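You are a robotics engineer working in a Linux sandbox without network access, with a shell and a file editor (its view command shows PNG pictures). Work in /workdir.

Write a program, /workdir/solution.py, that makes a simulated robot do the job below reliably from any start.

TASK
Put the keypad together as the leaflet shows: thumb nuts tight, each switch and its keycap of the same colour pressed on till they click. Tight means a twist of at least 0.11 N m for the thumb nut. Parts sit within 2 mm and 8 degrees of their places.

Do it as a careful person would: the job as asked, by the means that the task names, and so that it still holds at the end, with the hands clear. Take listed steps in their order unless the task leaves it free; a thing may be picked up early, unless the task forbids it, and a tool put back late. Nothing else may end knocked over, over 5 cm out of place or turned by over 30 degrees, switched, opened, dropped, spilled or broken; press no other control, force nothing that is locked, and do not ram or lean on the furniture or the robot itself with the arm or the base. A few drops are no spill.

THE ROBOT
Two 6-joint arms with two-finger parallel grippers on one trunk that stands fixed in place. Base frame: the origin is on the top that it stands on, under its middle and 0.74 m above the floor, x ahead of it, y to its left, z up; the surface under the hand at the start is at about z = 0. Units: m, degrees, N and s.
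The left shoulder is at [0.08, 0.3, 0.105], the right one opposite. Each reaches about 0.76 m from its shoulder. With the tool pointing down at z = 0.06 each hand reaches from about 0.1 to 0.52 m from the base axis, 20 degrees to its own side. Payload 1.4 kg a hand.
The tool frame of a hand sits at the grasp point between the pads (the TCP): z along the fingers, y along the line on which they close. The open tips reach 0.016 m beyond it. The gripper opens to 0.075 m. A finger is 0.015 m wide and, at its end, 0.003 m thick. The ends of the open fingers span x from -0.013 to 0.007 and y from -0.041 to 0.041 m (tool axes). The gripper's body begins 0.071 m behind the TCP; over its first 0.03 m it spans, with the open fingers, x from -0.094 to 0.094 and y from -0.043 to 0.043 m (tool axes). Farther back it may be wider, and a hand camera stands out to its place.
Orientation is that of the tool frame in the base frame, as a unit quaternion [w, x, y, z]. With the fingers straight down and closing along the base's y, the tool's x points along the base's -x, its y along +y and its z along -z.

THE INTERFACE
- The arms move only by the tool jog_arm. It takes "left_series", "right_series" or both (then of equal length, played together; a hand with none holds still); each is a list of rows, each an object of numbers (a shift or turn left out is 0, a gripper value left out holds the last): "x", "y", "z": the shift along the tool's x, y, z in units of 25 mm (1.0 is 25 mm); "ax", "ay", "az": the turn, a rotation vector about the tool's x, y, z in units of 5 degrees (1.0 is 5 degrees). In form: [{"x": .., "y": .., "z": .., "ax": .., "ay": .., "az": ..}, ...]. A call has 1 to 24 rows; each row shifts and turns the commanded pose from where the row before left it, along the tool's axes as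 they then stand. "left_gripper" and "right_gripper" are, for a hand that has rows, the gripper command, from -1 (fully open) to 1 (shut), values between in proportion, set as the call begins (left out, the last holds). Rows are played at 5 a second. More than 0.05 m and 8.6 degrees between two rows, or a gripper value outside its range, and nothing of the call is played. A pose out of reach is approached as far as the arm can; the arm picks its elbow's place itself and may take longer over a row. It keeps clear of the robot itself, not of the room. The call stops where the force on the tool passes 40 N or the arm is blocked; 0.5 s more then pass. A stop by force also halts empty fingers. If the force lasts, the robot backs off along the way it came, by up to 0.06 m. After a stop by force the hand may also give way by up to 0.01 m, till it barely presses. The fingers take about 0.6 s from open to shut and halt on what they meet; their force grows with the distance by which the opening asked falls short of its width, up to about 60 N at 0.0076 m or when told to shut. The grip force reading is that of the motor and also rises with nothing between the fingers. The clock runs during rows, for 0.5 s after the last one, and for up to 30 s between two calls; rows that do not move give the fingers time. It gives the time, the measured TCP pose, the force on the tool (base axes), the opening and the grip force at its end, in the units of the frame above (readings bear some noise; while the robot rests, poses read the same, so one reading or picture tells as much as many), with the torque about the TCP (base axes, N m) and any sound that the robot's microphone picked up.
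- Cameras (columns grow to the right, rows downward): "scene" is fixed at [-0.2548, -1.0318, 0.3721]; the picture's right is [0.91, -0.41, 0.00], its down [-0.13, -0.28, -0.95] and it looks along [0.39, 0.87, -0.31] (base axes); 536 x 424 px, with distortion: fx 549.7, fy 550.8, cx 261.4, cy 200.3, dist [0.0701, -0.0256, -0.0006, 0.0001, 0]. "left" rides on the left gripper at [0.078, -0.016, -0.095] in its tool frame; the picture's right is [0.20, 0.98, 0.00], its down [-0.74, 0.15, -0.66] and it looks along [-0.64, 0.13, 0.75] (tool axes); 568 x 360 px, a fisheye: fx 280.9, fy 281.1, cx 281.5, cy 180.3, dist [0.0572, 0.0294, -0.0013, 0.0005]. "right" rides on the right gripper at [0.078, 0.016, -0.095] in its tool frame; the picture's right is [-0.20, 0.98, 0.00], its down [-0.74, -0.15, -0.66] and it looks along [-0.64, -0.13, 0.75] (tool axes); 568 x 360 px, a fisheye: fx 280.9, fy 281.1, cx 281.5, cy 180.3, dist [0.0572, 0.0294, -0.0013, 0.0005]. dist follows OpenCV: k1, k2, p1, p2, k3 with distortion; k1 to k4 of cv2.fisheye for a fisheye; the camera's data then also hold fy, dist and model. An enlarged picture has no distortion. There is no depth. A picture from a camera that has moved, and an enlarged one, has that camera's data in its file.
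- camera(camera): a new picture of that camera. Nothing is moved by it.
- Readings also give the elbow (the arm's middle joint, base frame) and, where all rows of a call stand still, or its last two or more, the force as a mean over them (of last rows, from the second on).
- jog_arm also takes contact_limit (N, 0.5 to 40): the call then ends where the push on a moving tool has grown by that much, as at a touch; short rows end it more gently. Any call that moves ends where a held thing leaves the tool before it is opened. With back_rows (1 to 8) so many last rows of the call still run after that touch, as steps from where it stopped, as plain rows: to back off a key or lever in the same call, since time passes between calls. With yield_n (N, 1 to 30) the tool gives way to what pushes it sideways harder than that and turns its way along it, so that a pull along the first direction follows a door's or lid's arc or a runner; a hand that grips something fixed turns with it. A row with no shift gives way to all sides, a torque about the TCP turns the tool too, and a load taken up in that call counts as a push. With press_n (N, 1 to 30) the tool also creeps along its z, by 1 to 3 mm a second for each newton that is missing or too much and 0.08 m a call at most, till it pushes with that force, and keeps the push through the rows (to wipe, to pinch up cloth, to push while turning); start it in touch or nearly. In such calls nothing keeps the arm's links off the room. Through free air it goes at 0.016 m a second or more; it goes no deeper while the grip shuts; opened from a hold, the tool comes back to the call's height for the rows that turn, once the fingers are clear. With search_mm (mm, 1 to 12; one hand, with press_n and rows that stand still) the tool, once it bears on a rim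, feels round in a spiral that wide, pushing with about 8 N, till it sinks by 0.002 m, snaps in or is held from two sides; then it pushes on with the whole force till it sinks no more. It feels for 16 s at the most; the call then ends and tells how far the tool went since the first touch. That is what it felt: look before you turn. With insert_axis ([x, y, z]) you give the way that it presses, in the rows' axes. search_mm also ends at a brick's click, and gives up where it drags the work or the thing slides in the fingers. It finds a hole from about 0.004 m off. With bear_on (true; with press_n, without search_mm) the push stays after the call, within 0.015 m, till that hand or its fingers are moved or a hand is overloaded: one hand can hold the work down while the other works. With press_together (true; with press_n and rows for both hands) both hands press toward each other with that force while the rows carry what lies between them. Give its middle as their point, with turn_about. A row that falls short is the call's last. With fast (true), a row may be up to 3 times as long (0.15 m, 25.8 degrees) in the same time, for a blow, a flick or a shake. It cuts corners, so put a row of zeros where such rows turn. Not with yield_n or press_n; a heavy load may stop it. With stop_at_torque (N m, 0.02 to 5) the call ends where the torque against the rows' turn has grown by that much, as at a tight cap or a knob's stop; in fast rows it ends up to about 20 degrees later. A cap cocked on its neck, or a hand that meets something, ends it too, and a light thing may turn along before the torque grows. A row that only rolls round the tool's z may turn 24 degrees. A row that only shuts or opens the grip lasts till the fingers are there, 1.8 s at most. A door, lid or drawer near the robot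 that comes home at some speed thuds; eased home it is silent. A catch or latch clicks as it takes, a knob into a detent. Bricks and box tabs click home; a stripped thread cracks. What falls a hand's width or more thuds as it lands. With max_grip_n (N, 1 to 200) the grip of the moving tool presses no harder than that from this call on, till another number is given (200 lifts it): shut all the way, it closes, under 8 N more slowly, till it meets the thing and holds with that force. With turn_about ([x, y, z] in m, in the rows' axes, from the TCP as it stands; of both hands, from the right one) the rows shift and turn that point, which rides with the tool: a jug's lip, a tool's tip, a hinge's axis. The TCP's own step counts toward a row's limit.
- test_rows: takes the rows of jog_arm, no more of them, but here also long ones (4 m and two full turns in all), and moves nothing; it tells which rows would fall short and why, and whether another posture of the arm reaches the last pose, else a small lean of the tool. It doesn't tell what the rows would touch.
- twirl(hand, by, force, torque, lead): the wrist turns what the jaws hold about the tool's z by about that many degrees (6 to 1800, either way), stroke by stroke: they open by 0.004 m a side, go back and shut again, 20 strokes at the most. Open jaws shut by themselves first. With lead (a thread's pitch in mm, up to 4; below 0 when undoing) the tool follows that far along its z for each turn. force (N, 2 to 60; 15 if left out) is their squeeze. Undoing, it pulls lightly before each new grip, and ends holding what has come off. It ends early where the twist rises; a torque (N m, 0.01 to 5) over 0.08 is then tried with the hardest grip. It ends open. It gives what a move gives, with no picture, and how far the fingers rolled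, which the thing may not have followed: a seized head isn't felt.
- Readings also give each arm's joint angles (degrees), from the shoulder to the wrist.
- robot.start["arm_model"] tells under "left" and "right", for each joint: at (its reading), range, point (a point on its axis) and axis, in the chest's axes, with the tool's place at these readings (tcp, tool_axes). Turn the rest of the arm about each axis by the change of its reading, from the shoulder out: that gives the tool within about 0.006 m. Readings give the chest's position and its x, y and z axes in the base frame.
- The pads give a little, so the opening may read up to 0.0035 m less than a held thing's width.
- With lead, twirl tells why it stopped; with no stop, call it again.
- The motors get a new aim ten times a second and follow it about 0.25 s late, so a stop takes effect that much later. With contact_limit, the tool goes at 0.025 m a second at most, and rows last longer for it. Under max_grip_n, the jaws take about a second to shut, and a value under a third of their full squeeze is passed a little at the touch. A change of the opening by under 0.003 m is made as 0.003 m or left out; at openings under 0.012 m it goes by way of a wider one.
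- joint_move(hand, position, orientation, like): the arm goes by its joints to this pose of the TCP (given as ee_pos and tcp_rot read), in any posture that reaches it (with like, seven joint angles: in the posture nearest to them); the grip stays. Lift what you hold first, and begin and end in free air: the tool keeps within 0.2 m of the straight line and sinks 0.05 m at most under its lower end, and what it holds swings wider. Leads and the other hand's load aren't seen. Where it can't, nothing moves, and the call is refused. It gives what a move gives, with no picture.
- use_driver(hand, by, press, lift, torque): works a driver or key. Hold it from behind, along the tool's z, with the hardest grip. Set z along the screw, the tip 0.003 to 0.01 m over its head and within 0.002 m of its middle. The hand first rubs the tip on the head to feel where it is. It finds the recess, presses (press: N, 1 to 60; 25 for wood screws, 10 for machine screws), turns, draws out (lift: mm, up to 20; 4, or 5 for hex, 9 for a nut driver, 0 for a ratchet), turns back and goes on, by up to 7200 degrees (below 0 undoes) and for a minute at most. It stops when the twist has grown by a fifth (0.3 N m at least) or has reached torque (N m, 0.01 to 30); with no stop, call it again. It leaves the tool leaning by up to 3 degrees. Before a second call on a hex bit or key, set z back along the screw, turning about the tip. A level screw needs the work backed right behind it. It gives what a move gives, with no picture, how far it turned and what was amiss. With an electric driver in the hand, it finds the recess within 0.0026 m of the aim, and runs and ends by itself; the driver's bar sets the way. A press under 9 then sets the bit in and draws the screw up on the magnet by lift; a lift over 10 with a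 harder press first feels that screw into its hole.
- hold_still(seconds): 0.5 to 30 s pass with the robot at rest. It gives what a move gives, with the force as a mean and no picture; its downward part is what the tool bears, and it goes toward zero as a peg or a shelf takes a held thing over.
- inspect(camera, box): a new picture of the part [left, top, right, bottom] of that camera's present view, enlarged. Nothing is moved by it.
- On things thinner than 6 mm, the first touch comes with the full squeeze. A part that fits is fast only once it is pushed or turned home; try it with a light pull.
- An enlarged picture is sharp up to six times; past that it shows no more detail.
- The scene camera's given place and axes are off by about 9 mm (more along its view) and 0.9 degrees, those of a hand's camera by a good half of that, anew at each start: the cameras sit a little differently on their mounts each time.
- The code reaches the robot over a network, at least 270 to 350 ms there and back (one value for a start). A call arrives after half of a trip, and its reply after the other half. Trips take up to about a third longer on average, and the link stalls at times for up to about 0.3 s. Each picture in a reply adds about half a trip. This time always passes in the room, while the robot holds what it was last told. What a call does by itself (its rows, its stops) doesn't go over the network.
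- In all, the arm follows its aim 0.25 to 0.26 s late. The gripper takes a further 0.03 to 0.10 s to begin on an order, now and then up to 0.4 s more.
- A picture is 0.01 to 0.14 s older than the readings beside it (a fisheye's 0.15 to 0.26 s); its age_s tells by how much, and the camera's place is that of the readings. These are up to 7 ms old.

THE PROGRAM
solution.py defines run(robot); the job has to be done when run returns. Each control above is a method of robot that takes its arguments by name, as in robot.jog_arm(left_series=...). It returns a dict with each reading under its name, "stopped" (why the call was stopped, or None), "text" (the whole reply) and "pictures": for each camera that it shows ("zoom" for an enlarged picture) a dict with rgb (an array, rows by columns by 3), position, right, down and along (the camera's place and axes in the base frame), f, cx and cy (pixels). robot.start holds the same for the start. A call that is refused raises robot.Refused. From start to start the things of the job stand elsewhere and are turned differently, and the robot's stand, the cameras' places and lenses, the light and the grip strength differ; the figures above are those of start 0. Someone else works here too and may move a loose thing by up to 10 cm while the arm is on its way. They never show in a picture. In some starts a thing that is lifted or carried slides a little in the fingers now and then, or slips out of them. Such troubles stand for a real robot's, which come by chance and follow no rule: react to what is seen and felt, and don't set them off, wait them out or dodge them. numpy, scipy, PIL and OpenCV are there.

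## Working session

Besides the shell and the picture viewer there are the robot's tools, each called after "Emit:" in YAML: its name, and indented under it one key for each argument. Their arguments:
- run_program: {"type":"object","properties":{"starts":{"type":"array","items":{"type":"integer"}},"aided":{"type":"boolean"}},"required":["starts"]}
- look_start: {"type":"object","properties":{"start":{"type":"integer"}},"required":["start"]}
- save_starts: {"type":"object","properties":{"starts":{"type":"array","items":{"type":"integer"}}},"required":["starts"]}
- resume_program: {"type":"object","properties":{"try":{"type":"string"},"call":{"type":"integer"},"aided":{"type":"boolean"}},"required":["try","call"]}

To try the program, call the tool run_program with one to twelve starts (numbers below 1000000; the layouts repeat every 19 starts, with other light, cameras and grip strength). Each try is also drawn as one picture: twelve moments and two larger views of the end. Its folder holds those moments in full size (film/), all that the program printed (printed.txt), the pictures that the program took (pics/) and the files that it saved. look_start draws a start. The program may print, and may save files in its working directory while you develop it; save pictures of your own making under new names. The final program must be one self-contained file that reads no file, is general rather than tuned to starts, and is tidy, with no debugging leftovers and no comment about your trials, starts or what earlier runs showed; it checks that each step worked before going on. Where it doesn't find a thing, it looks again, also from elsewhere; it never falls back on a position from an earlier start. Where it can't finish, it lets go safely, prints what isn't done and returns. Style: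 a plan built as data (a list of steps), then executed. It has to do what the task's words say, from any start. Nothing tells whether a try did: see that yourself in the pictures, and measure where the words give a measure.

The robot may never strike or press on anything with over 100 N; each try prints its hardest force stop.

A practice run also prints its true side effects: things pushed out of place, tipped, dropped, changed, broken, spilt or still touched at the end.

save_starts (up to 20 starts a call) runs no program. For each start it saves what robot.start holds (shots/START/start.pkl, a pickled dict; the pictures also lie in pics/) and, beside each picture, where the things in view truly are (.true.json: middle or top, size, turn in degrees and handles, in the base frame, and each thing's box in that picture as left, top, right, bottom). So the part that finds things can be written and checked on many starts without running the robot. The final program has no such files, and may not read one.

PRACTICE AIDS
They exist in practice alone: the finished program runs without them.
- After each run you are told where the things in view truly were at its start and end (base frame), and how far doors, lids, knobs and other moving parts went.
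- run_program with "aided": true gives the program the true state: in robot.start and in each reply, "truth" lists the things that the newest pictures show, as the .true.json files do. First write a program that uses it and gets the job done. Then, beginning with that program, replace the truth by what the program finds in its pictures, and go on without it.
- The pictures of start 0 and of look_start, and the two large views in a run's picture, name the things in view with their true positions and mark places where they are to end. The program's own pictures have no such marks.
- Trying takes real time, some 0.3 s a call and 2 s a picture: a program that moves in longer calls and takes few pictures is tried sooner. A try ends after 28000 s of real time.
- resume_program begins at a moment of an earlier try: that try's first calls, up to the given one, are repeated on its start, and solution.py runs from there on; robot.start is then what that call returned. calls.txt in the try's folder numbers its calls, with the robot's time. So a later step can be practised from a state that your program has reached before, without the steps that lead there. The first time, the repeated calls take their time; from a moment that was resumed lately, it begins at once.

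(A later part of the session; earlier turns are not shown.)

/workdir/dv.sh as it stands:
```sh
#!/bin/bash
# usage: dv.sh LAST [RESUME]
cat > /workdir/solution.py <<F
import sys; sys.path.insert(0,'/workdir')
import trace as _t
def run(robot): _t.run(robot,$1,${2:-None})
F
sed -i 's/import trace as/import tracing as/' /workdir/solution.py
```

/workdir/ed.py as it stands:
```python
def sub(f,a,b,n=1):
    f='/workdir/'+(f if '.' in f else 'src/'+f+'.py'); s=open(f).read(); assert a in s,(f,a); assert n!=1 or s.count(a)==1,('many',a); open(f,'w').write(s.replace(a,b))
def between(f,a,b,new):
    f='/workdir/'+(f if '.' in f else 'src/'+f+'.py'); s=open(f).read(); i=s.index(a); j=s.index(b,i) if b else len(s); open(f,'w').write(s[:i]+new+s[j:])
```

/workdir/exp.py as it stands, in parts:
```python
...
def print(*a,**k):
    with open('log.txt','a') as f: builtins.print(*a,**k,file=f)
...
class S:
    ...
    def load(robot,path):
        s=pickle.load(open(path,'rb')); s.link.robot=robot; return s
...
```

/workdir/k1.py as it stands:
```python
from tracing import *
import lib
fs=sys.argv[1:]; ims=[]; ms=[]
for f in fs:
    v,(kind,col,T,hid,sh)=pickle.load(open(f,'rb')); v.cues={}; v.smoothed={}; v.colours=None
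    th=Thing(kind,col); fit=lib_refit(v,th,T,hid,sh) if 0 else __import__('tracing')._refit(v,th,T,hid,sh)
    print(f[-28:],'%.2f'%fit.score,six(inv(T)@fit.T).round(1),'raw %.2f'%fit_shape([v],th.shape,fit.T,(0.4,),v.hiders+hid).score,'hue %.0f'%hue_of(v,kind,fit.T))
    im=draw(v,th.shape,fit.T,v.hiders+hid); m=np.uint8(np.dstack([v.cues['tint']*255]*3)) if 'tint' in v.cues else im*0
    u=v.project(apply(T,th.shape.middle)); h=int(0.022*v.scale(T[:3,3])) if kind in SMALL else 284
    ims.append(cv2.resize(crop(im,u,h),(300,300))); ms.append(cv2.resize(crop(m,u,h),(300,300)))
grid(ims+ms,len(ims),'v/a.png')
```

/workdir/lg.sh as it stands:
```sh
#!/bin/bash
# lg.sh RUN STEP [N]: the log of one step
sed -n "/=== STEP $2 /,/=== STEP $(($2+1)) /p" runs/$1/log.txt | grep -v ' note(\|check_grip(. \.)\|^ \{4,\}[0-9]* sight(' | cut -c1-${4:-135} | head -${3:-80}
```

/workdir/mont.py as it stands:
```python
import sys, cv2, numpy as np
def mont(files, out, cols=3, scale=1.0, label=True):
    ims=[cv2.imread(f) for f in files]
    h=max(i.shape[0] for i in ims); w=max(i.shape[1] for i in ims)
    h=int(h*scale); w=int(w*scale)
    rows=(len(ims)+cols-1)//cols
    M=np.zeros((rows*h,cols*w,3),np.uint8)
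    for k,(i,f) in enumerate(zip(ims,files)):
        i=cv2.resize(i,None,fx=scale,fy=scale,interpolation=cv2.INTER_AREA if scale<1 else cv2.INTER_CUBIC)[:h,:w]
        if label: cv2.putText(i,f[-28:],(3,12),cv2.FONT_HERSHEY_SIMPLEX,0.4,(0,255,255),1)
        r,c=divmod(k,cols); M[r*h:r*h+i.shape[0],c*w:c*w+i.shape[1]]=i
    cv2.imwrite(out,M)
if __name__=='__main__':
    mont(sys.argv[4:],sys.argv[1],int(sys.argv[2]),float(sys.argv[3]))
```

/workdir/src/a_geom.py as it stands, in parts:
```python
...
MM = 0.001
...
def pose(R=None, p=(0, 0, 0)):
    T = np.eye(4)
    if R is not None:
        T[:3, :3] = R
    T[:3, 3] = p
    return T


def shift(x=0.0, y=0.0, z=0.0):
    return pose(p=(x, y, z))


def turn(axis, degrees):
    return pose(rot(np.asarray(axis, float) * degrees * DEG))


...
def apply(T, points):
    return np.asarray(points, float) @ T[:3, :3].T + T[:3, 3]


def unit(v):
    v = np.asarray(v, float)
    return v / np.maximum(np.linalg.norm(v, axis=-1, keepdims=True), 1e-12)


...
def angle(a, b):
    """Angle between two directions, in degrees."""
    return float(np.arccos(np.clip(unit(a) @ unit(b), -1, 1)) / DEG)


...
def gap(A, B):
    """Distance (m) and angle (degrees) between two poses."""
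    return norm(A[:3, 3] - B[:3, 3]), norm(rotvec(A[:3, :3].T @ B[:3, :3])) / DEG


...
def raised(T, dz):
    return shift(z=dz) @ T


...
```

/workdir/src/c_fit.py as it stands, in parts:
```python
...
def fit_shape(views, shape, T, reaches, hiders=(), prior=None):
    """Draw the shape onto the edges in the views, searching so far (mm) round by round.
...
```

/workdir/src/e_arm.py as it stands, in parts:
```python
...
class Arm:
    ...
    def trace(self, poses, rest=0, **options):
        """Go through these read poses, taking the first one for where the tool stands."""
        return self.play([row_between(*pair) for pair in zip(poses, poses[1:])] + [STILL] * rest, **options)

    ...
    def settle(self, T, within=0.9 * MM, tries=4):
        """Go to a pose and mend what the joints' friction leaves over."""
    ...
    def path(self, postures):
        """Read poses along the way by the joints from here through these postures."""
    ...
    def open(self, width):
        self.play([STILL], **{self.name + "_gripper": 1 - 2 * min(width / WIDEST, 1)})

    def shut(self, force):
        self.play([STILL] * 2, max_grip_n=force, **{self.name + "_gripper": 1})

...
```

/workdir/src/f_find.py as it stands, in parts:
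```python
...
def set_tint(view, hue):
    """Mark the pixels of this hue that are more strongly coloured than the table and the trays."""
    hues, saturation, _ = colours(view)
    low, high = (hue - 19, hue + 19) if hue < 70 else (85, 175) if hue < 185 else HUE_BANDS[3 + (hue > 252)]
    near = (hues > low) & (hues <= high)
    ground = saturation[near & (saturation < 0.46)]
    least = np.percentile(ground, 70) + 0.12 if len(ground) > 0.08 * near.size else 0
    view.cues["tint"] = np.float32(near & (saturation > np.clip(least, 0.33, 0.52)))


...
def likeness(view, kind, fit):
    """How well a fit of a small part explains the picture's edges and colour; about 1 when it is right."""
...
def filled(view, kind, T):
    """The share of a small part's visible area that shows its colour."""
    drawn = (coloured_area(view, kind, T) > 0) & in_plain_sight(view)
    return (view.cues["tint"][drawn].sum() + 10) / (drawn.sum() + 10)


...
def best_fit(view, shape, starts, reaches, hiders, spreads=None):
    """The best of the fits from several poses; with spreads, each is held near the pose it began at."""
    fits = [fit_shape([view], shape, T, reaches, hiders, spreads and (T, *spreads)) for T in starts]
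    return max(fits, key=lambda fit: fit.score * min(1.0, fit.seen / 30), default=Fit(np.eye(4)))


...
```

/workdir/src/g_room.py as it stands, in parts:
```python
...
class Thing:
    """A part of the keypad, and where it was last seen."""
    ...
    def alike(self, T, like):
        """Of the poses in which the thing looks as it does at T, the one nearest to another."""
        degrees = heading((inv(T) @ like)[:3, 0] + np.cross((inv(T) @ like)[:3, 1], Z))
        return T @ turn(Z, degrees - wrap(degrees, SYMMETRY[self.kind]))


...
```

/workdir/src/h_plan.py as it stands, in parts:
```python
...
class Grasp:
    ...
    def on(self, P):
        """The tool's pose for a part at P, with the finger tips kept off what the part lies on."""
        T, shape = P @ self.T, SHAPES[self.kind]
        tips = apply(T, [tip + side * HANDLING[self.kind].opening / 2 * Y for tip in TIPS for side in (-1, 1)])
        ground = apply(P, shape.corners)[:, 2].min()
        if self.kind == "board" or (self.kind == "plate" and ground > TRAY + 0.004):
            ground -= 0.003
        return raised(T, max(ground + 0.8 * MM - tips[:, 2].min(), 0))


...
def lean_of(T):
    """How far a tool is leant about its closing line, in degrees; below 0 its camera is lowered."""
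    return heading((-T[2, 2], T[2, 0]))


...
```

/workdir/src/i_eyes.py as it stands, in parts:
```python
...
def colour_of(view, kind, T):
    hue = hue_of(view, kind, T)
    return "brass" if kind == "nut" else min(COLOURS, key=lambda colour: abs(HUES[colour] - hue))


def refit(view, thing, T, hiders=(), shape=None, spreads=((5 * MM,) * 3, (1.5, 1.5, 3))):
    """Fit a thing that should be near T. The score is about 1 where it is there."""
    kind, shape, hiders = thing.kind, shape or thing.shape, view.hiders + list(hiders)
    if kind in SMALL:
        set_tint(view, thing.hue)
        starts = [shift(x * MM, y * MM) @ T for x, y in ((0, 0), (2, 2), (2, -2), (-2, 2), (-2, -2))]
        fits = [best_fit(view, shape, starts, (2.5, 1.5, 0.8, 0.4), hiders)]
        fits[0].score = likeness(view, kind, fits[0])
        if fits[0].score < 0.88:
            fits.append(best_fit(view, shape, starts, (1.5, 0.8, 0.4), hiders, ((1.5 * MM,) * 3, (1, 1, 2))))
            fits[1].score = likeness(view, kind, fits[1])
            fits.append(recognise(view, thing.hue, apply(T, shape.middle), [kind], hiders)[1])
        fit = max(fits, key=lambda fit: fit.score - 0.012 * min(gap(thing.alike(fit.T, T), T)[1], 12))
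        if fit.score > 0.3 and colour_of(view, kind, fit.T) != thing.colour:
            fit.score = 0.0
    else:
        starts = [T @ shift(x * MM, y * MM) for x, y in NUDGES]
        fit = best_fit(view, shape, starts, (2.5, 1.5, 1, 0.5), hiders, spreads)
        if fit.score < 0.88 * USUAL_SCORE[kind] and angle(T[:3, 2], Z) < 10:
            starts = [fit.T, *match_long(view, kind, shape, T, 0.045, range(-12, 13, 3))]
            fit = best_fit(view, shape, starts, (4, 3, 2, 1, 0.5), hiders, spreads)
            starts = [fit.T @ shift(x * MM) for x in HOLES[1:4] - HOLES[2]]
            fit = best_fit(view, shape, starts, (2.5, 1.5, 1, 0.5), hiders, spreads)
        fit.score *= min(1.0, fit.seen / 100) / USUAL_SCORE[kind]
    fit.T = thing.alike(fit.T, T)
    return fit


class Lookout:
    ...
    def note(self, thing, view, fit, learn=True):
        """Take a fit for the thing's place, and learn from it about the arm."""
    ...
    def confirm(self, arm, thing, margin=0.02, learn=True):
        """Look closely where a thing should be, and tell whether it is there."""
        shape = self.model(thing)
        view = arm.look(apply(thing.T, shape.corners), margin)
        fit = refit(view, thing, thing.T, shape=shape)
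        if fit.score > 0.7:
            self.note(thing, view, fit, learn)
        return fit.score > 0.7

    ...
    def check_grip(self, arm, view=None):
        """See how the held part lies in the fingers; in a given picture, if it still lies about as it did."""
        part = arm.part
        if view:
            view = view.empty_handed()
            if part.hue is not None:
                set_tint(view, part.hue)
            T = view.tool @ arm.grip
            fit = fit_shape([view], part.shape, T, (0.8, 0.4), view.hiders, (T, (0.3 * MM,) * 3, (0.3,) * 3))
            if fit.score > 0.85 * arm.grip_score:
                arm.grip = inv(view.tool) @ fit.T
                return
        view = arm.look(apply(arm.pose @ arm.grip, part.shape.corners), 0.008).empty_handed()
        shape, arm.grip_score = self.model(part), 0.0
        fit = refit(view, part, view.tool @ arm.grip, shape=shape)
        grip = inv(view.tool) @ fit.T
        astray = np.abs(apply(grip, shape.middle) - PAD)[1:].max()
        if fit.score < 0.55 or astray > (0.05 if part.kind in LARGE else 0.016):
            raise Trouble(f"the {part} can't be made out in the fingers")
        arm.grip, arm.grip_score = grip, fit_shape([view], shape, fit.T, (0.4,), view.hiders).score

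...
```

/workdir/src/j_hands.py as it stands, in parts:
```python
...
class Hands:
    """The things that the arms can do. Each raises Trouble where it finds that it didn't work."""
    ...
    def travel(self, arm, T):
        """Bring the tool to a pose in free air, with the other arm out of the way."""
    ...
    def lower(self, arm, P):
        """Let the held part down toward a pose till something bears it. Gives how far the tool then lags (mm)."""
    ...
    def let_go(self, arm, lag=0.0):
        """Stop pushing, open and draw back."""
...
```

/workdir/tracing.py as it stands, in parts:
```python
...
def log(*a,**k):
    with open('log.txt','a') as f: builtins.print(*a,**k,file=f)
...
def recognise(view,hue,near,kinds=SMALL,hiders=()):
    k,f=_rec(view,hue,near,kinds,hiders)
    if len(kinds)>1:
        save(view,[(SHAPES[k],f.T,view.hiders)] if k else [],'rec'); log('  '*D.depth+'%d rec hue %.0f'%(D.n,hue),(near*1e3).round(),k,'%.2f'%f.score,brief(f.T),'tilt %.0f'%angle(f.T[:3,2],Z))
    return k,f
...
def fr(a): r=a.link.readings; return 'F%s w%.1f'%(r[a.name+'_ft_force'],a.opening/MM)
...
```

```bash
cd /workdir; grep -n "rolls upright" src/j_hands.py; grep -n "fits.append" src/i_eyes.py; grep -h "refit.*purple switch" runs/038_start4/log.txt | awk '$5<0.8' | head -16 | cut -c1-100; grep -A8 -B6 "1862 refit green" runs/038_start1/log.txt | cut -c1-130; python k1.py runs/038_start1/dbg/1862_green_switch.pkl runs/038_start4/dbg/{0844,0852,0879,0943,0948}_purple_switch.pkl
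```

```text
185:        if arm.part.kind in SMALL and angle(P[:3, 2], Z) > 20:  # held lightly and dragged, it rolls upright in the pads
31:            fits.append(best_fit(view, shape, starts, (1.5, 0.8, 0.4), hiders, ((1.5 * MM,) * 3, (1, 1, 2))))
33:            fits.append(recognise(view, thing.hue, apply(T, shape.middle), [kind], hiders)[1])
  844 refit purple switch 0.76 n223 d [-0.2  1.1  0.6  0.5  0.  -0. ]
    852 refit purple switch 0.00 n159 d [-0.6  3.4  2.8 -1.5  0.5 -0.7]
  879 refit purple switch 0.68 n231 d [  0.4   0.5   8.6 -59.8  -6.3   3.2]
  943 refit purple switch 0.71 n213 d [ 0.4  0.1  0.7 -0.1 -1.  -0.4]
    948 refit purple switch 0.23 n138 d [-1.1  0.3  0.4  1.4 12.3 -3. ]
  982 refit purple switch 0.76 n226 d [ 0.1 -0.3  0.1  0.2 -0.4 -0.1]
    986 refit purple switch 0.00 n160 d [ 2.2  0.5  0.9  1.1  0.5 -1.6]
  1018 refit purple switch 0.00 n218 d [-0.   0.2 -0.9  2.  -3.4  0.8]
  1124 refit purple switch 0.79 n224 d [-0.5  0.1 -0.6  0.3 -3.   0.4]
  1127 refit purple switch 0.71 n229 d [ 0.7  0.   0.2 -0.3 -0.8 -0.5]
    1133 refit purple switch 0.00 n140 d [ 4.   0.1  3.8 -4.2  2.7  4.2]
  1184 refit purple switch 0.50 n436 d [ 0.4  0.  -0.4 -0.4  0.1  0.2]
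  1215 refit purple switch 0.61 n436 d [-0.1 -0.  -0.4 -0.1 -0.2  0.1]
  1270 refit purple switch 0.73 n229 d [ 0.5  0.6  0.7  0.3 -0.  -0.1]
    1278 refit purple switch 0.00 n174 d [-0.1  1.   0.4  0.6  0.6  1. ]
  1856 note(green switch . 0.98 True) -> None <590 193 -0 h-96 t0> 
1856 pick(L green switch g(90,-36,0))
  1858 settle(L <571 195 39 h174 t36> 0.0015 2) -> None [-0.8 -0.5 -0.6 -0.   0.   0. ] 
  1859 refit green switch 0.83 n389 d [-0.6  0.2 -0.3 -0.2  0.1  0.2]
  1859 note(green switch . 0.83 False) -> None <590 193 -0 h-96 t1> 
  1861 settle(L <579 194 28 h174 t36> 0.0015 2) -> None [-1.2 -0.3  0.7  0.2 -0.2  0.1] 
  1862 refit green switch 0.75 n184 d [ -1.6  -3.9  -1.3 -17.2   0.3   2. ]
  1862 note(green switch . 0.75 False) -> None <587 195 -2 h-94 t18> 
  !! pick the green switch isn't where it was
PRINT click the green switch: the green switch isn't where it was
1864 open(L 0.0398) -> None F[-0.3, 0.3, -0.8] w39.7 tw 0.00 
1865 settle(L <581 193 60 h174 t36> 0.006 3) -> None [ 3.9  0.5  3.8 -0.1  0.5  0.1] 
UNDONE 9 call 1868 real 1624
t1/dbg/1862_green_switch.pkl 0.75 [ -1.6  -3.9  -1.3 -17.2   0.3   2. ] raw 0.58 hue 117
4/dbg/0844_purple_switch.pkl 0.76 [-0.2  1.1  0.6  0.5  0.  -0. ] raw 0.55 hue 273
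4/dbg/0852_purple_switch.pkl 0.47 [-0.1  0.4  0.9  0.3 -0.1  0.4] raw 0.40 hue 272
4/dbg/0879_purple_switch.pkl 0.68 [  0.4   0.5   8.6 -59.8  -6.3   3.2] raw 0.51 hue 279
4/dbg/0943_purple_switch.pkl 0.73 [-0.2  0.1  0.2  0.3 -0.6  0.1] raw 0.51 hue 275
4/dbg/0948_purple_switch.pkl 0.40 [ 0.1  0.3  0.1 -0.7  0.7 -1. ] raw 0.37 hue 273
```

View /workdir/v/a.png

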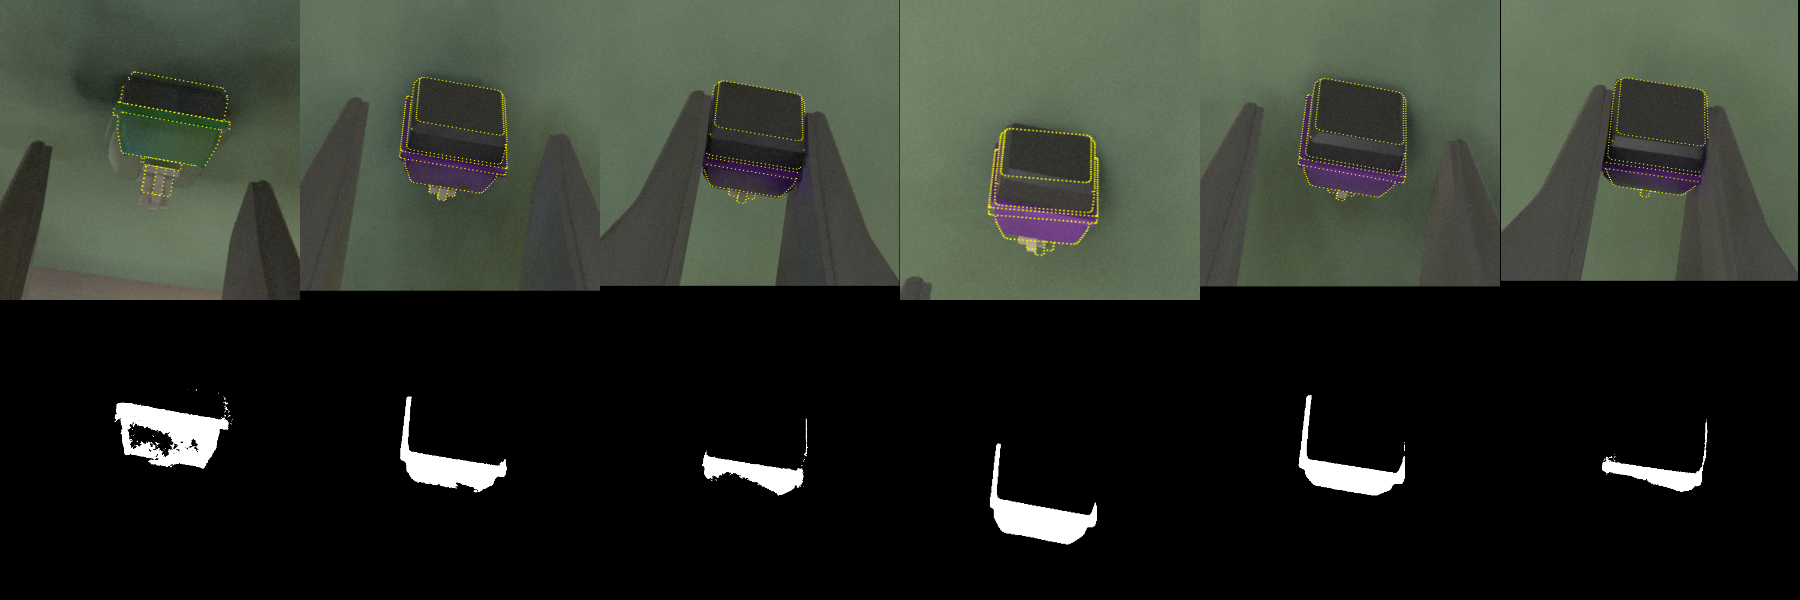

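```bash
cd /workdir; cat > k2.py <<'E'
from tracing import *
import tracing
for f in sys.argv[1:]:
    v,(kind,col,T,hid,sh)=pickle.load(open(f,'rb')); v.cues={}; v.smoothed={}; v.colours=None
    if kind not in SMALL: continue
    th=Thing(kind,col); shape=th.shape; hiders=v.hiders+hid; set_tint(v,th.hue)
    starts=[shift(x*MM,y*MM)@T for x,y in((0,0),(2,2),(2,-2),(-2,2),(-2,-2))]
    a=best_fit(v,shape,starts,(2.5,1.5,0.8,0.4),hiders); b=best_fit(v,shape,starts,(1.5,0.8,0.4),hiders,((1.5*MM,)*3,(1,1,2)))
    c=fit_shape([v],shape,T,(1.2,0.7,0.4),hiders,(T,(1*MM,)*3,(1,1,2)))
    out=[]
    for x in (a,b,c): out.append('%.2f/%.2f %.1fmm %2.0fd'%(x.score/USUAL_SCORE[kind],likeness(v,kind,x),gap(x.T@pose(p=shape.middle),T@pose(p=shape.middle))[0]/MM,gap(th.alike(x.T,T),T)[1]))
    r=recognise(v,th.hue,apply(T,shape.middle),[kind],hiders)[1]
    print(f[9:].replace('dbg/','')[:-4].ljust(28),' | '.join(out),'| rec %.2f %.1fmm %2.0fd'%(r.score,gap(r.T@pose(p=shape.middle),T@pose(p=shape.middle))[0]/MM,gap(th.alike(r.T,T),T)[1]),'fill %.2f'%filled(v,kind,c.T))
E
python k2.py runs/038_start1/dbg/1862_green_switch.pkl $(ls runs/038_start{3,5,7,9,0}/dbg/*{switch,keycap,nut}.pkl 2>/dev/null | shuf -n 44 --random-source=src/a_geom.py | sort)
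```

```text
start1/1862_green_switch     0.76/0.63 2.1mm  4d | 0.79/0.62 1.7mm  2d | 0.49/0.33 0.3mm  0d | rec 0.75 2.8mm 17d fill 0.57
start0/0164_brass_nut        0.77/0.77 4.7mm  1d | 0.74/0.74 4.1mm  1d | 0.14/0.14 1.7mm  0d | rec 0.77 4.9mm  1d fill 0.86
start0/0338_brass_nut        0.79/0.79 3.6mm  0d | 0.79/0.79 3.2mm  0d | 0.30/0.30 1.7mm  0d | rec 0.79 3.8mm  0d fill 0.94
start0/0344_brass_nut        0.79/0.79 0.6mm  0d | 0.79/0.79 0.9mm  0d | 0.80/0.80 0.7mm  0d | rec 0.80 0.7mm  0d fill 0.99
start0/0565_yellow_switch    0.10/0.00 33.7mm 28d | 0.06/0.00 3.6mm  0d | 0.02/0.00 0.1mm  0d | rec 0.00 356.2mm 28d fill 0.00
start0/0950_purple_switch    0.79/0.69 1.2mm 10d | 1.00/0.86 0.8mm  0d | 1.00/0.86 0.7mm  0d | rec 0.62 4.1mm 22d fill 0.67
start0/1102_yellow_keycap    0.74/0.74 1.5mm  1d | 0.78/0.78 1.5mm  1d | 0.44/0.44 0.7mm  1d | rec 0.68 1.5mm  1d fill 0.97
start0/1238_purple_keycap    0.79/0.79 0.4mm  0d | 0.80/0.80 0.4mm  0d | 0.80/0.80 0.4mm  0d | rec 0.79 0.4mm  0d fill 0.80
start3/0596_brass_nut        0.00/0.00 0.3mm  0d | 0.00/0.00 2.8mm  0d | 0.00/0.00 0.0mm  0d | rec 0.00 283.8mm  1d fill 0.00
start3/0704_brass_nut        0.75/0.75 3.4mm  0d | 0.73/0.73 3.0mm  0d | 0.42/0.42 1.6mm  1d | rec 0.72 3.2mm  0d fill 0.90
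start3/1263_green_switch     1.06/0.63 0.4mm  1d | 1.06/0.63 0.2mm  1d | 1.08/0.65 0.2mm  1d | rec 0.44 3.9mm 30d fill 0.47
start5/0194_brass_nut        0.80/0.80 4.6mm  1d | 0.78/0.78 4.5mm  0d | 0.19/0.15 0.3mm  0d | rec 0.22 53.6mm 66d fill 0.75
start5/0197_brass_nut        0.77/0.77 1.4mm  1d | 0.76/0.76 1.0mm  0d | 0.76/0.76 0.8mm  0d | rec 0.76 1.1mm  1d fill 0.97
start5/0323_brass_nut        0.66/0.66 3.6mm  5d | 0.73/0.73 0.7mm  0d | 0.74/0.74 0.7mm  0d | rec 0.68 2.5mm  1d fill 0.98
start5/0443_brass_nut        0.66/0.66 1.1mm  1d | 0.73/0.73 1.0mm  1d | 0.73/0.73 1.0mm  1d | rec 0.61 0.7mm  2d fill 0.89
start5/0463_brass_nut        0.68/0.68 5.5mm  2d | 0.68/0.68 3.4mm  0d | 0.21/0.21 1.0mm  0d | rec 0.69 5.8mm  1d fill 0.82
start5/0485_brass_nut        0.78/0.78 0.6mm  1d | 0.77/0.77 0.3mm  0d | 0.76/0.76 0.2mm  1d | rec 0.78 0.2mm  1d fill 0.96
start5/0487_brass_nut        0.76/0.76 0.7mm  0d | 0.74/0.74 0.6mm  0d | 0.75/0.75 0.6mm  0d | rec 0.75 0.5mm  0d fill 0.97
start5/1071_yellow_keycap    0.68/0.67 0.2mm  1d | 0.68/0.67 0.2mm  1d | 0.68/0.67 0.2mm  1d | rec 0.62 0.7mm  4d fill 0.77
start7/0177_brass_nut        0.79/0.79 2.5mm  1d | 0.80/0.80 1.7mm  1d | 0.79/0.79 1.5mm  0d | rec 0.76 2.9mm  1d fill 1.00
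start7/0484_orange_switch    1.04/0.52 0.3mm  0d | 1.04/0.52 0.3mm  0d | 1.04/0.52 0.3mm  0d | rec 0.41 18.5mm 146d fill 0.39
start7/0949_purple_keycap    0.24/0.24 13.2mm 25d | 0.20/0.14 2.5mm  1d | 0.16/0.09 0.9mm  1d | rec 0.73 8.3mm  1d fill 0.50
start7/0952_purple_keycap    0.58/0.01 2.6mm 22d | 0.94/0.03 1.2mm  1d | 0.94/0.03 1.1mm  1d | rec 0.00 270.0mm  6d fill 0.02
start7/0973_purple_keycap    0.89/0.56 7.5mm  1d | 0.23/0.14 4.2mm  0d | 0.09/0.02 0.4mm  1d | rec 0.32 9.6mm  2d fill 0.23
start9/0330_brass_nut        0.78/0.78 5.7mm  1d | 0.75/0.75 4.8mm  1d | 0.10/0.09 0.3mm  0d | rec 0.76 5.6mm  1d fill 0.76
start9/0333_brass_nut        0.76/0.76 0.5mm  0d | 0.75/0.75 0.6mm  0d | 0.75/0.75 0.6mm  0d | rec 0.75 0.7mm  0d fill 0.98
start9/0335_brass_nut        0.73/0.73 1.0mm  0d | 0.73/0.73 0.8mm  0d | 0.72/0.72 0.8mm  0d | rec 0.72 0.9mm  0d fill 0.98
```

```bash
cd /workdir; cat > e5.py <<'E'
from ed import *
between('i_eyes','def refit(view, thing, T,','    else:\n        starts = [T @ shift(x * MM, y * MM) for x, y in NUDGES]','''def refit_small(view, thing, T, hiders):
    """Glare and shade can hide a part's colour, so its edges alone will do where it is just as expected."""
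    kind, shape = thing.kind, thing.shape
    set_tint(view, thing.hue)
    starts = [shift(x * MM, y * MM) @ T for x, y in ((0, 0), (2, 2), (2, -2), (-2, 2), (-2, -2))]
    fits = [best_fit(view, shape, starts, (2.5, 1.5, 0.8, 0.4), hiders)]
    fits[0].score = likeness(view, kind, fits[0])
    if fits[0].score < 0.88:
        fits.append(recognise(view, thing.hue, apply(T, shape.middle), [kind], hiders)[1])
    fits = [fit for fit in fits if fit.score > 0.3 and colour_of(view, kind, fit.T) == thing.colour]
    if not any(fit.score > 0.88 for fit in fits):
        fits.append(best_fit(view, shape, starts, (1.5, 0.8, 0.4), hiders, ((1.5 * MM,) * 3, (1, 1, 2))))
        fits[-1].score *= min(1.0, 0.72 + 0.45 * filled(view, kind, fits[-1].T)) / USUAL_SCORE[kind] * 0.97
    return max(fits, key=lambda fit: fit.score - 0.01 * min(gap(thing.alike(fit.T, T), T)[1], 12))


def refit(view, thing, T, hiders=(), shape=None, spreads=((5 * MM,) * 3, (1.5, 1.5, 3))):
    """Fit a thing that should be near T. The score is about 1 where it is there."""
    kind, shape, hiders = thing.kind, shape or thing.shape, view.hiders + list(hiders)
    if kind in SMALL:
        fit = refit_small(view, thing, T, hiders)
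''')
sub('i_eyes','''        if fit.score > 0.7:
            self.note(thing, view, fit, learn)
        return fit.score > 0.7''','''        there = fit.score > (0.7 if thing.kind in LARGE else 0.62)
        if there:
            self.note(thing, view, fit, learn)
        return there''')
sub('i_eyes','''        if fit.score < 0.55 or astray > (0.05 if part.kind in LARGE else 0.016):''','''        least, farthest = (0.55, 0.05) if part.kind in LARGE else (0.45, 0.016)
        if fit.score < least or astray > farthest:''')
E
python e5.py; python k1.py runs/038_start1/dbg/1862_green_switch.pkl runs/038_start4/dbg/{0852,0948}_purple_switch.pkl runs/038_start7/dbg/09{49,52,73}_purple_keycap.pkl; grep -B3 -A12 "949 refit purple" runs/038_start7/log.txt | cut -c1-120 | grep -v note; ./dv.sh "[10,5]" "'/workdir/runs/038_start4/step5.pkl'"; ls runs/038_start4 | head -20; tail -3 runs/038_start4/calls.txt | cut -c1-100
```

```text
t1/dbg/1862_green_switch.pkl 0.77 [-1.8  0.5 -0.2  0.5  0.9  1.6] raw 0.57 hue 115
4/dbg/0852_purple_switch.pkl 0.56 [-0.1  0.4  0.9  0.3 -0.1  0.4] raw 0.40 hue 272
4/dbg/0948_purple_switch.pkl 0.51 [ 0.1  0.3  0.1 -0.7  0.7 -1. ] raw 0.37 hue 273
7/dbg/0949_purple_keycap.pkl 0.73 [ 0.6  5.5 -6.1 -0.5 -0.1  0.1] raw 0.87 hue 272
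7/dbg/0952_purple_keycap.pkl 0.67 [ 0.   0.1  1.2  0.9 -0.2  0. ] raw 0.84 hue 271
7/dbg/0973_purple_keycap.pkl 0.56 [ 3.8  3.1 -5.6 -0.6  0.2  0. ] raw 0.91 hue 276
944 approach(R purple keycap g(270,24,0))
  947 travel(R <190 -215 62 h-175 t24>) -> None  
  948 open(R 0.03) -> None F[0.5, -1.1, -0.2] w28.9 tw 0.00 
  949 refit purple keycap 0.73 n263 d [ 0.6  5.5 -6.1 -0.5 -0.1  0.1]
949 pick(R purple keycap g(270,24,0))
  951 settle(R <175 -216 33 h-175 t24> 0.0015 2) -> None [ 0.6 -0.1  0.9 -0.  -0.  -0. ] 
  952 refit purple keycap 0.01 n263 d [ -2.6  -3.6   1.7 -17.5  13.1  -0.2]
  !! pick the purple keycap isn't where it was
PRINT click the purple keycap: the purple keycap isn't where it was
955 open(R 0.0409) -> None F[0.8, -0.5, 0.1] w41.1 tw 0.00 
956 settle(R <174 -216 62 h-174 t24> 0.006 3) -> None [-0.6  0.5  1.4  0.1 -0.   0. ] 
956 search([purple keycap])
  957 open(R 0.013) -> None F[-0.9, -0.1, -0.8] w12.9 tw -0.01 
  960 travel(R <330 -300 150 h-90 t0>) -> None  
  960 scan(R)
calls.txt
chart.png
dbg
film
film.png
log.txt
pics
printed.txt
solution.py
step1.pkl
step2.pkl
step3.pkl
step4.pkl
step5.pkl
step8.pkl
1310 1716.3 s jog_arm
1311 1716.7 s test_rows
1312 1719.4 s jog_arm
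```

View /workdir/v/a.png

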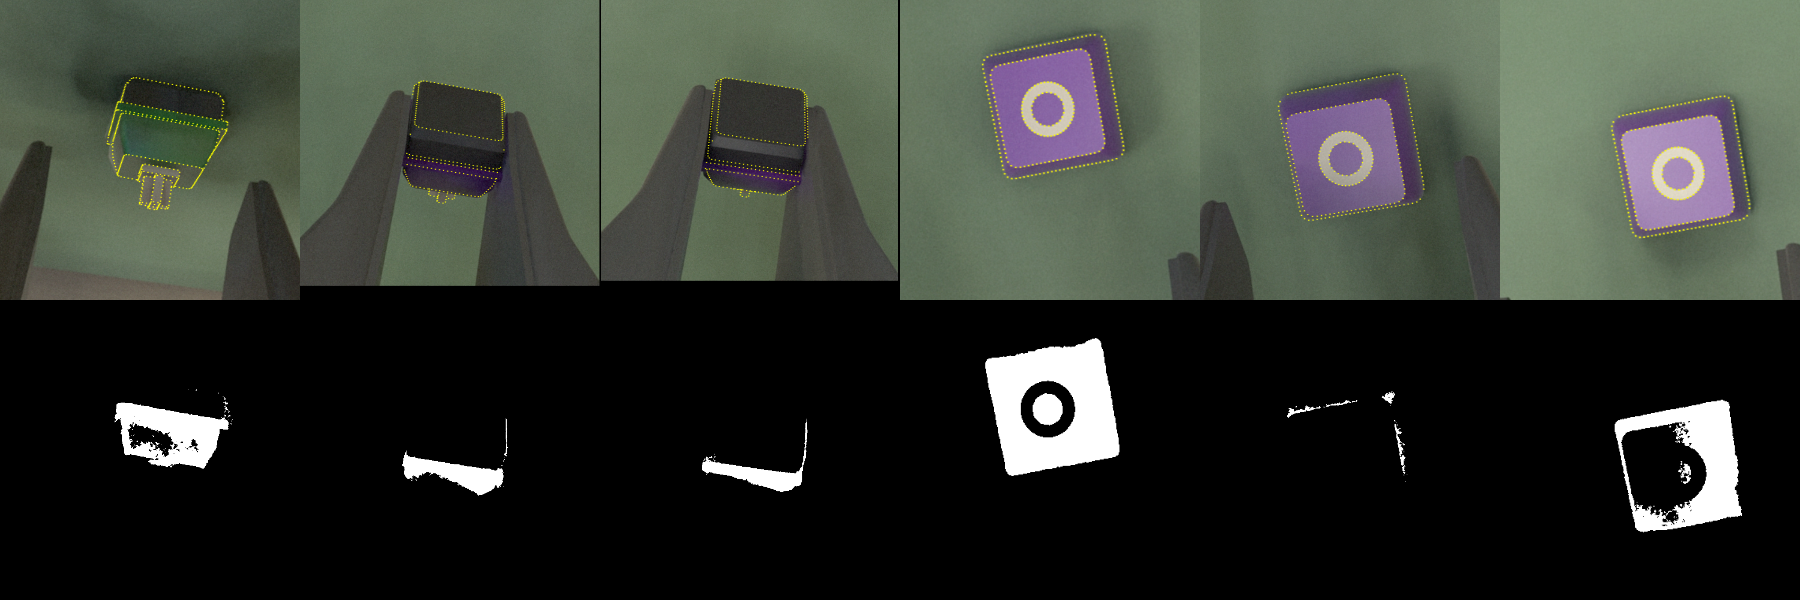

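```bash
cd /workdir; python - <<'E'
from ed import *
sub('f_find','''    ground = saturation[near & (saturation < 0.46)]
    least = np.percentile(ground, 70) + 0.12 if len(ground) > 0.08 * near.size else 0
    view.cues["tint"] = np.float32(near & (saturation > np.clip(least, 0.33, 0.52)))''','''    border = np.abs(np.indices(near.shape).T / near.shape - 0.5).T.max(0) > 0.33
    ground = saturation[border & near & (saturation < 0.46)]
    least = np.percentile(ground, 70) + 0.12 if len(ground) > 0.06 * border.sum() else 0
    view.cues["tint"] = np.float32(near & (saturation > np.clip(least, 0.25 if hue > 252 else 0.33, 0.52)))''')
E
python k1.py runs/038_start7/dbg/09{49,52,73}_purple_keycap.pkl runs/038_start7/dbg/0484_orange_switch.pkl runs/038_start3/dbg/1263_green_switch.pkl runs/038_start5/dbg/1071_yellow_keycap.pkl
```

```text
7/dbg/0949_purple_keycap.pkl 0.89 [ 0.8  5.6 -5.5 -0.4 -0.5  0.2] raw 0.88 hue 272
7/dbg/0952_purple_keycap.pkl 0.88 [-0.   0.1  1.   1.   0.  -0. ] raw 0.84 hue 271
7/dbg/0973_purple_keycap.pkl 0.91 [ 3.8  3.  -5.6 -1.3  0.3 -0. ] raw 0.91 hue 276
7/dbg/0484_orange_switch.pkl 1.05 [0.1 0.1 0.3 0.1 0.  0. ] raw 0.62 hue 18
t3/dbg/1263_green_switch.pkl 0.96 [-0.1  0.1  0.1  0.3 -0.3  0.4] raw 0.76 hue 118
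5/dbg/1071_yellow_keycap.pkl 0.75 [-0.2  0.   0.1 -0.2  0.3 -0.2] raw 0.68 hue 46
```

Emit:
resume_program:
  try: "038_start4"
  call: 490

```text
start 4: the program ran to its end; ended at 1019 s after 188 calls; force stops 0; side effects: none; picture: runs/040_start4/film.png
truly, at the start (base frame, m): keypad case middle [0.426, 0.211, 0.015], turned 78.0 degrees; circuit board middle [0.472, 0.452, 0.013], turned -87.0 degrees; switch plate middle [0.443, -0.019, 0.016], turned -92.0 degrees; thumb nut middle [0.181, 0.2, 0.006], turned -67.0 degrees; thumb nut middle [0.146, 0.146, 0.006], turned 122.0 degrees; red switch middle [0.393, 0.494, 0.014], turned 145.0 degrees; yellow switch middle [0.41, 0.539, 0.014], turned -4.0 degrees; blue switch middle [0.306, 0.593, 0.008], turned -9.0 degrees; purple switch middle [0.406, 0.331, 0.006], turned -78.0 degrees; red keycap middle [0.059, 0.059, 0.006], turned 50.0 degrees; orange keycap middle [0.259, 0.154, 0.006], turned 146.0 degrees; yellow keycap middle [0.57, -0.033, 0.006], turned 125.0 degrees; green keycap middle [0.353, 0.071, 0.012], turned 49.0 degrees; blue keycap middle [0.519, -0.099, 0.006], turned 164.0 degrees; purple keycap middle [0.182, 0.279, 0.006], turned 1.0 degrees; cell middle [0.37, -0.34, 0.015], turned -90.0 degrees
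truly, at the end (base frame, m): keypad case middle [0.425, 0.211, 0.015], turned 77.0 degrees; circuit board middle [0.423, 0.212, 0.014], turned 77.0 degrees; switch plate middle [0.424, 0.211, 0.02], turned -103.0 degrees; thumb nut middle [0.443, 0.295, 0.028], turned 2.0 degrees; thumb nut middle [0.406, 0.127, 0.028], turned -167.0 degrees; red switch middle [0.414, 0.165, 0.025], turned -12.0 degrees; orange switch middle [0.181, 0.537, 0.008], turned 125.0 degrees; yellow switch middle [0.41, 0.539, 0.014], turned -4.0 degrees; blue switch middle [0.306, 0.593, 0.008], turned -9.0 degrees; purple switch middle [0.435, 0.258, 0.025], turned 168.0 degrees; red keycap middle [0.059, 0.059, 0.006], turned 50.0 degrees; orange keycap middle [0.259, 0.154, 0.006], turned 146.0 degrees; yellow keycap middle [0.57, -0.033, 0.006], turned 125.0 degrees; green keycap middle [0.353, 0.071, 0.012], turned 49.0 degrees; blue keycap middle [0.519, -0.099, 0.006], turned 164.0 degrees; purple keycap middle [0.182, 0.279, 0.006], turned 1.0 degrees
undone 0
```

```bash
cd /workdir; ./lg.sh 040_start4 10 48
```

```text
=== STEP 10 click the purple switch call 490 t 775 real 684
490 choose(click the purple switch) -> [purple switch L g(90,-84,0)]  
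490 approach(L purple switch g(90,-84,0))
  493 travel(L <399 300 60 h105 t34>) -> None  
  494 open(L 0.028) -> None F[0.8, 0.4, -0.4] w27.8 tw 0.00 
  495 refit purple switch 0.82 n261 d [  0.    7.1   0.5  -1.6   1.  -13.2]
495 choose(click the purple switch) -> [purple switch L g(90,-106,0)]  
495 approach(L purple switch g(90,-106,0))
  498 travel(L <409 322 60 h101 t10>) -> None  
  499 open(L 0.028) -> None F[-0.6, 0.4, -0.3] w27.8 tw 0.00 
  500 refit purple switch 1.01 n250 d [ 0.8 -0.3 -0.7  0.3 -0.1 -2.8]
500 pick(L purple switch g(90,-106,0))
  502 settle(L <410 327 36 h102 t9> 0.0015 2) -> None [ 0.  -0.1  0.2 -0.1  0.2  0.2] 
  503 refit purple switch 0.77 n220 d [-0.4 -0.3  0.6  5.1  0.7  0.5]
  505 settle(L <410 330 24 h101 t4> 0.0015 2) -> None [-0.   0.3  0.3  0.  -0.6  0. ] 
  506 refit purple switch 0.65 n211 d [ 0.   1.2 -0.6 -2.1 -1.4 -0.3]
  509 settle(L <410 331 15 h103 t6>) -> None [ 0.9  0.2 -3.2 -0.4  0.3 -0.5] 
  510 shut(L 30) -> None F[0.6, -0.2, 2.8] w14.5 
  512 settle(L <409 331 44 h103 t7> 0.0056 3) -> None [-1.1  0.2 -0.3  0.1 -0.4 -0. ] 
    513 refit purple switch 0.54 n128 d [-0.7 -0.3  3.8  1.   0.9 -0.1]
  513 check_grip(L) -> None (array([  0.7, -13.4,   0.8, -58.9,  57.6,  75.1]), np.float64(0.59)) 
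513 put_down_pose(L click the purple switch) -> <134 39 6 h179 t63>  
514 put_down(L <134 39 6 h179 t63>)
  517 travel(L <133 44 38 h91 t42>) -> None  
  518 settle(L <133 44 24 h91 t42> 0.002 2) -> None [-1.1 -0.8 -1.1  0.2 -0.  -0. ] 
  526 lower(L <134 39 6 h179 t63>) -> 5.21 F[-0.8, 3.0, 2.2] w14.5 
  527 shut(L 4) -> None F[-0.6, 0.3, 1.9] w15.0 
  530 open(L 0.027) -> None F[0.2, -1.4, -0.3] w27.0 tw -0.01 
  532 settle(L <131 51 45 h91 t43> 0.006 3) -> None [-0.6  1.6 -0.  -0.4  0.3 -0. ] 
533 choose(click the purple switch) -> [purple switch L g(90,0,0)]  
533 approach(L purple switch g(90,0,0))
  536 travel(L <134 36 66 h89 t0>) -> None  
  537 open(L 0.028) -> None F[0.1, 0.5, -0.6] w27.0 tw -0.01 
  538 refit purple switch 0.89 n216 d [   1.    -4.9    8.4 -108.9    0.7    1.2]
  541 open(R 0.028) -> None F[-0.6, 0.0, -0.1] w27.5 tw 0.01 
542 choose(click the purple switch) -> [purple switch R g(270,68,0)]  
542 approach(R purple switch g(270,68,0))
  545 travel(R <131 -2 49 h-90 t41>) -> None  
  546 open(R 0.028) -> None F[1.0, -0.2, 0.2] w27.5 tw 0.00 
  547 refit purple switch 1.16 n406 d [ 7.5 -4.6  8.9 -4.9  0.6 -2. ]
547 pick(R purple switch g(270,68,0))
  548 settle(R <130 8 30 h-91 t46> 0.0015 2) -> None [-0.7  0.6 -0.   0.  -0.2 -0.4] 
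  549 refit purple switch 1.10 n436 d [-1.2  0.4  0.   0.2 -0.2 -0.2]
  551 settle(R <132 18 20 h-91 t46> 0.0015 2) -> None [-0.6  0.4  0.6 -0.   0.1  0. ] 
  552 refit purple switch 0.96 n438 d [ 1.2 -0.2 -0.4  0.1 -0.1  0.2]
  556 settle(R <131 23 16 h-91 t46>) -> None [-1.1  0.3  0.6  0.1 -0.3 -0.1] 
  557 shut(R 30) -> None F[-0.7, 0.0, -0.3] w14.5 
  558 settle(R <130 24 44 h-91 t46> 0.0056 3) -> None [ 4.8  0.9  0.4 -0.   0.6  0.1] 
```

```bash
cd /workdir; ./lg.sh 040_start4 10 66 | tail -18; python mont.py v/a.png 5 0.55 runs/040_start4/dbg/{0495,0500,0503,0506,0513,0538,0547,0552,0559}_purple_switch.jpg $(ls runs/040_start4/dbg/05[789]*_purple_switch.jpg | head -1)
```

```text
    559 refit purple switch 0.80 n320 d [-0.2 -0.4 -0.3 -0.7  1.3  0.2]
  559 check_grip(R) -> None (array([ -0. , -12.2,   9.2, -84.7, -85.6, -58.9]), np.float64(0.58)) 
559 put_down_pose(R click the purple switch) -> <138 -41 4 h89 t38>  
560 put_down(R <138 -41 4 h89 t38>)
  563 travel(R <142 -41 39 h-179 t31>) -> None  
  564 settle(R <142 -41 25 h-179 t31> 0.002 2) -> None [ 0.1  0.3  0.1 -0.1  0.5  0.1] 
  571 lower(R <138 -41 4 h89 t38>) -> 5.23 F[0.4, 0.1, 2.8] w14.5 
  572 shut(R 4) -> None F[-0.1, -0.1, 3.0] w15.0 
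  575 open(R 0.027) -> None F[-0.6, 0.4, 1.9] w27.0 tw 0.01 
  577 settle(R <149 -41 46 h180 t33> 0.006 3) -> None [-2.  -1.  -0.2  0.1 -0.7 -0.1] 
580 choose(click the purple switch) -> [purple switch L g(180,0,0)]  
580 approach(L purple switch g(180,0,0))
  583 travel(L <138 -42 67 h89 t0>) -> None  
  584 open(L 0.028) -> None F[-1.1, 1.3, -0.9] w27.0 tw -0.01 
  585 refit purple switch 0.99 n417 d [ 3.  -4.5 -1.6 -0.2 -0.2 -0.6]
585 pick(L purple switch g(180,0,0))
  587 settle(L <142 -39 40 h89 t0> 0.0015 2) -> None [ 0.5  0.3  1.9 -0.1  0.6  0.3] 
  588 refit purple switch 0.99 n411 d [ 0.  -0.2  0.1 -0.  -0.1 -0. ]
```

View /workdir/v/a.png

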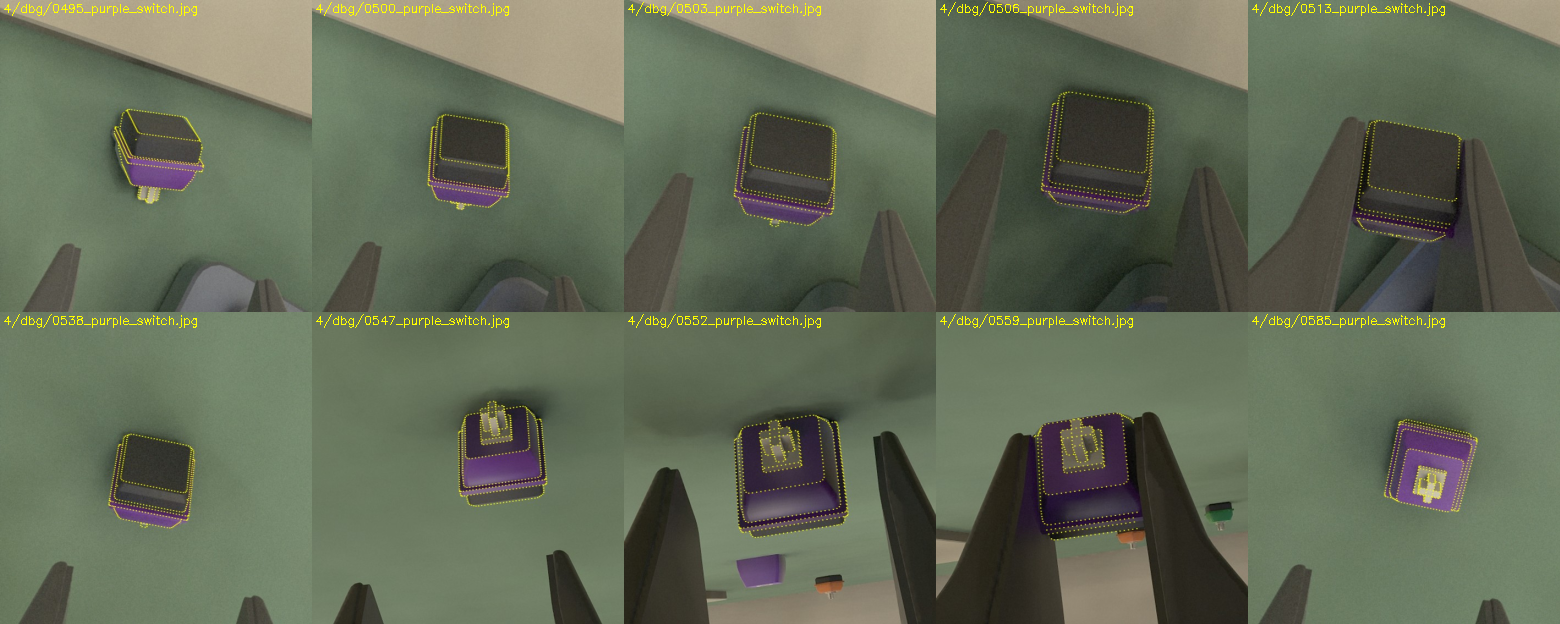

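```bash
cd /workdir; python - <<'E'
from ed import *
sub('h_plan','''        """The tool's pose for a part at P, with the finger tips kept off what the part lies on."""
        T, shape = P @ self.T, SHAPES[self.kind]
''','''        """The tool's pose for a part at P, with the hand and its finger tips kept off what the part lies on."""
        T, shape = P @ self.T, SHAPES[self.kind]
        T = T @ pose(p=PAD) @ turn(Y, np.clip(lean_of(T), *LEANS) - lean_of(T)) @ pose(p=-PAD)
''')
E
cat > solution.py <<'E'
import sys; sys.path.insert(0,'/workdir')
import tracing as _t
from tracing import *
def put_down(self, arm, P):
    T = P @ inv(arm.grip)
    self.travel(arm, raised(T, 0.02))
    arm.settle(raised(T, 0.006), 2 * MM, 2)
    lag = self.lower(arm, P)
    def see(tag):
        try: self.lookout.check_grip(arm)
        except Trouble: pass
        log('XX',tag,'tilt %.0f'%angle((arm.pose@arm.grip)[:3,2],Z),'mid in tool',(apply(arm.grip,arm.part.shape.middle)*1e3).round(1),'pos',(arm.pose[:3,3]*1e3).round(1),fr(arm))
    see('contact')
    arm.shut(3); see('light')
    for k in range(5):
        start = arm.read
        arm.trace([start, *(pose(p=(-3 * unit(P[:3, 2] * (1, 1, 0)) - Z) * k * MM) @ start for k in range(1, 3))], 1); see('drag')
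    self.let_go(arm, lag)
    raise SystemExit
Hands.put_down=put_down
def run(robot):
    try: _t.run(robot,[10],'/workdir/runs/038_start4/step5.pkl')
    except SystemExit: pass
E
```

```text
(no output)
```

Emit:
resume_program:
  try: "038_start4"
  call: 490

```text
start 4: the program ran to its end; ended at 835 s after 47 calls; force stops 0; side effects: none; picture: runs/041_start4/film.png
truly, at the start (base frame, m): keypad case middle [0.426, 0.211, 0.015], turned 78.0 degrees; circuit board middle [0.472, 0.452, 0.013], turned -87.0 degrees; switch plate middle [0.443, -0.019, 0.016], turned -92.0 degrees; thumb nut middle [0.181, 0.2, 0.006], turned -67.0 degrees; thumb nut middle [0.146, 0.146, 0.006], turned 122.0 degrees; red switch middle [0.393, 0.494, 0.014], turned 145.0 degrees; yellow switch middle [0.41, 0.539, 0.014], turned -4.0 degrees; blue switch middle [0.306, 0.593, 0.008], turned -9.0 degrees; purple switch middle [0.406, 0.331, 0.006], turned -78.0 degrees; red keycap middle [0.059, 0.059, 0.006], turned 50.0 degrees; orange keycap middle [0.259, 0.154, 0.006], turned 146.0 degrees; yellow keycap middle [0.57, -0.033, 0.006], turned 125.0 degrees; green keycap middle [0.353, 0.071, 0.012], turned 49.0 degrees; blue keycap middle [0.519, -0.099, 0.006], turned 164.0 degrees; purple keycap middle [0.182, 0.279, 0.006], turned 1.0 degrees; cell middle [0.37, -0.34, 0.015], turned -90.0 degrees
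truly, at the end (base frame, m): keypad case middle [0.425, 0.211, 0.015], turned 77.0 degrees; circuit board middle [0.422, 0.212, 0.014], turned 77.0 degrees; switch plate middle [0.424, 0.211, 0.02], turned -103.0 degrees; thumb nut middle [0.443, 0.295, 0.028], turned 2.0 degrees; thumb nut middle [0.406, 0.127, 0.028], turned -167.0 degrees; red switch middle [0.393, 0.494, 0.014], turned 145.0 degrees; yellow switch middle [0.41, 0.539, 0.014], turned -4.0 degrees; blue switch middle [0.306, 0.593, 0.008], turned -9.0 degrees; purple switch middle [0.34, 0.283, 0.008], turned 61.0 degrees; red keycap middle [0.059, 0.059, 0.006], turned 50.0 degrees; orange keycap middle [0.259, 0.154, 0.006], turned 146.0 degrees; yellow keycap middle [0.57, -0.033, 0.006], turned 125.0 degrees; green keycap middle [0.353, 0.071, 0.012], turned 49.0 degrees; blue keycap middle [0.519, -0.099, 0.006], turned 164.0 degrees; purple keycap middle [0.182, 0.279, 0.006], turned 1.0 degrees; switch board middle [0.385, 0.449, 0.007], turned -87.0 degrees
```

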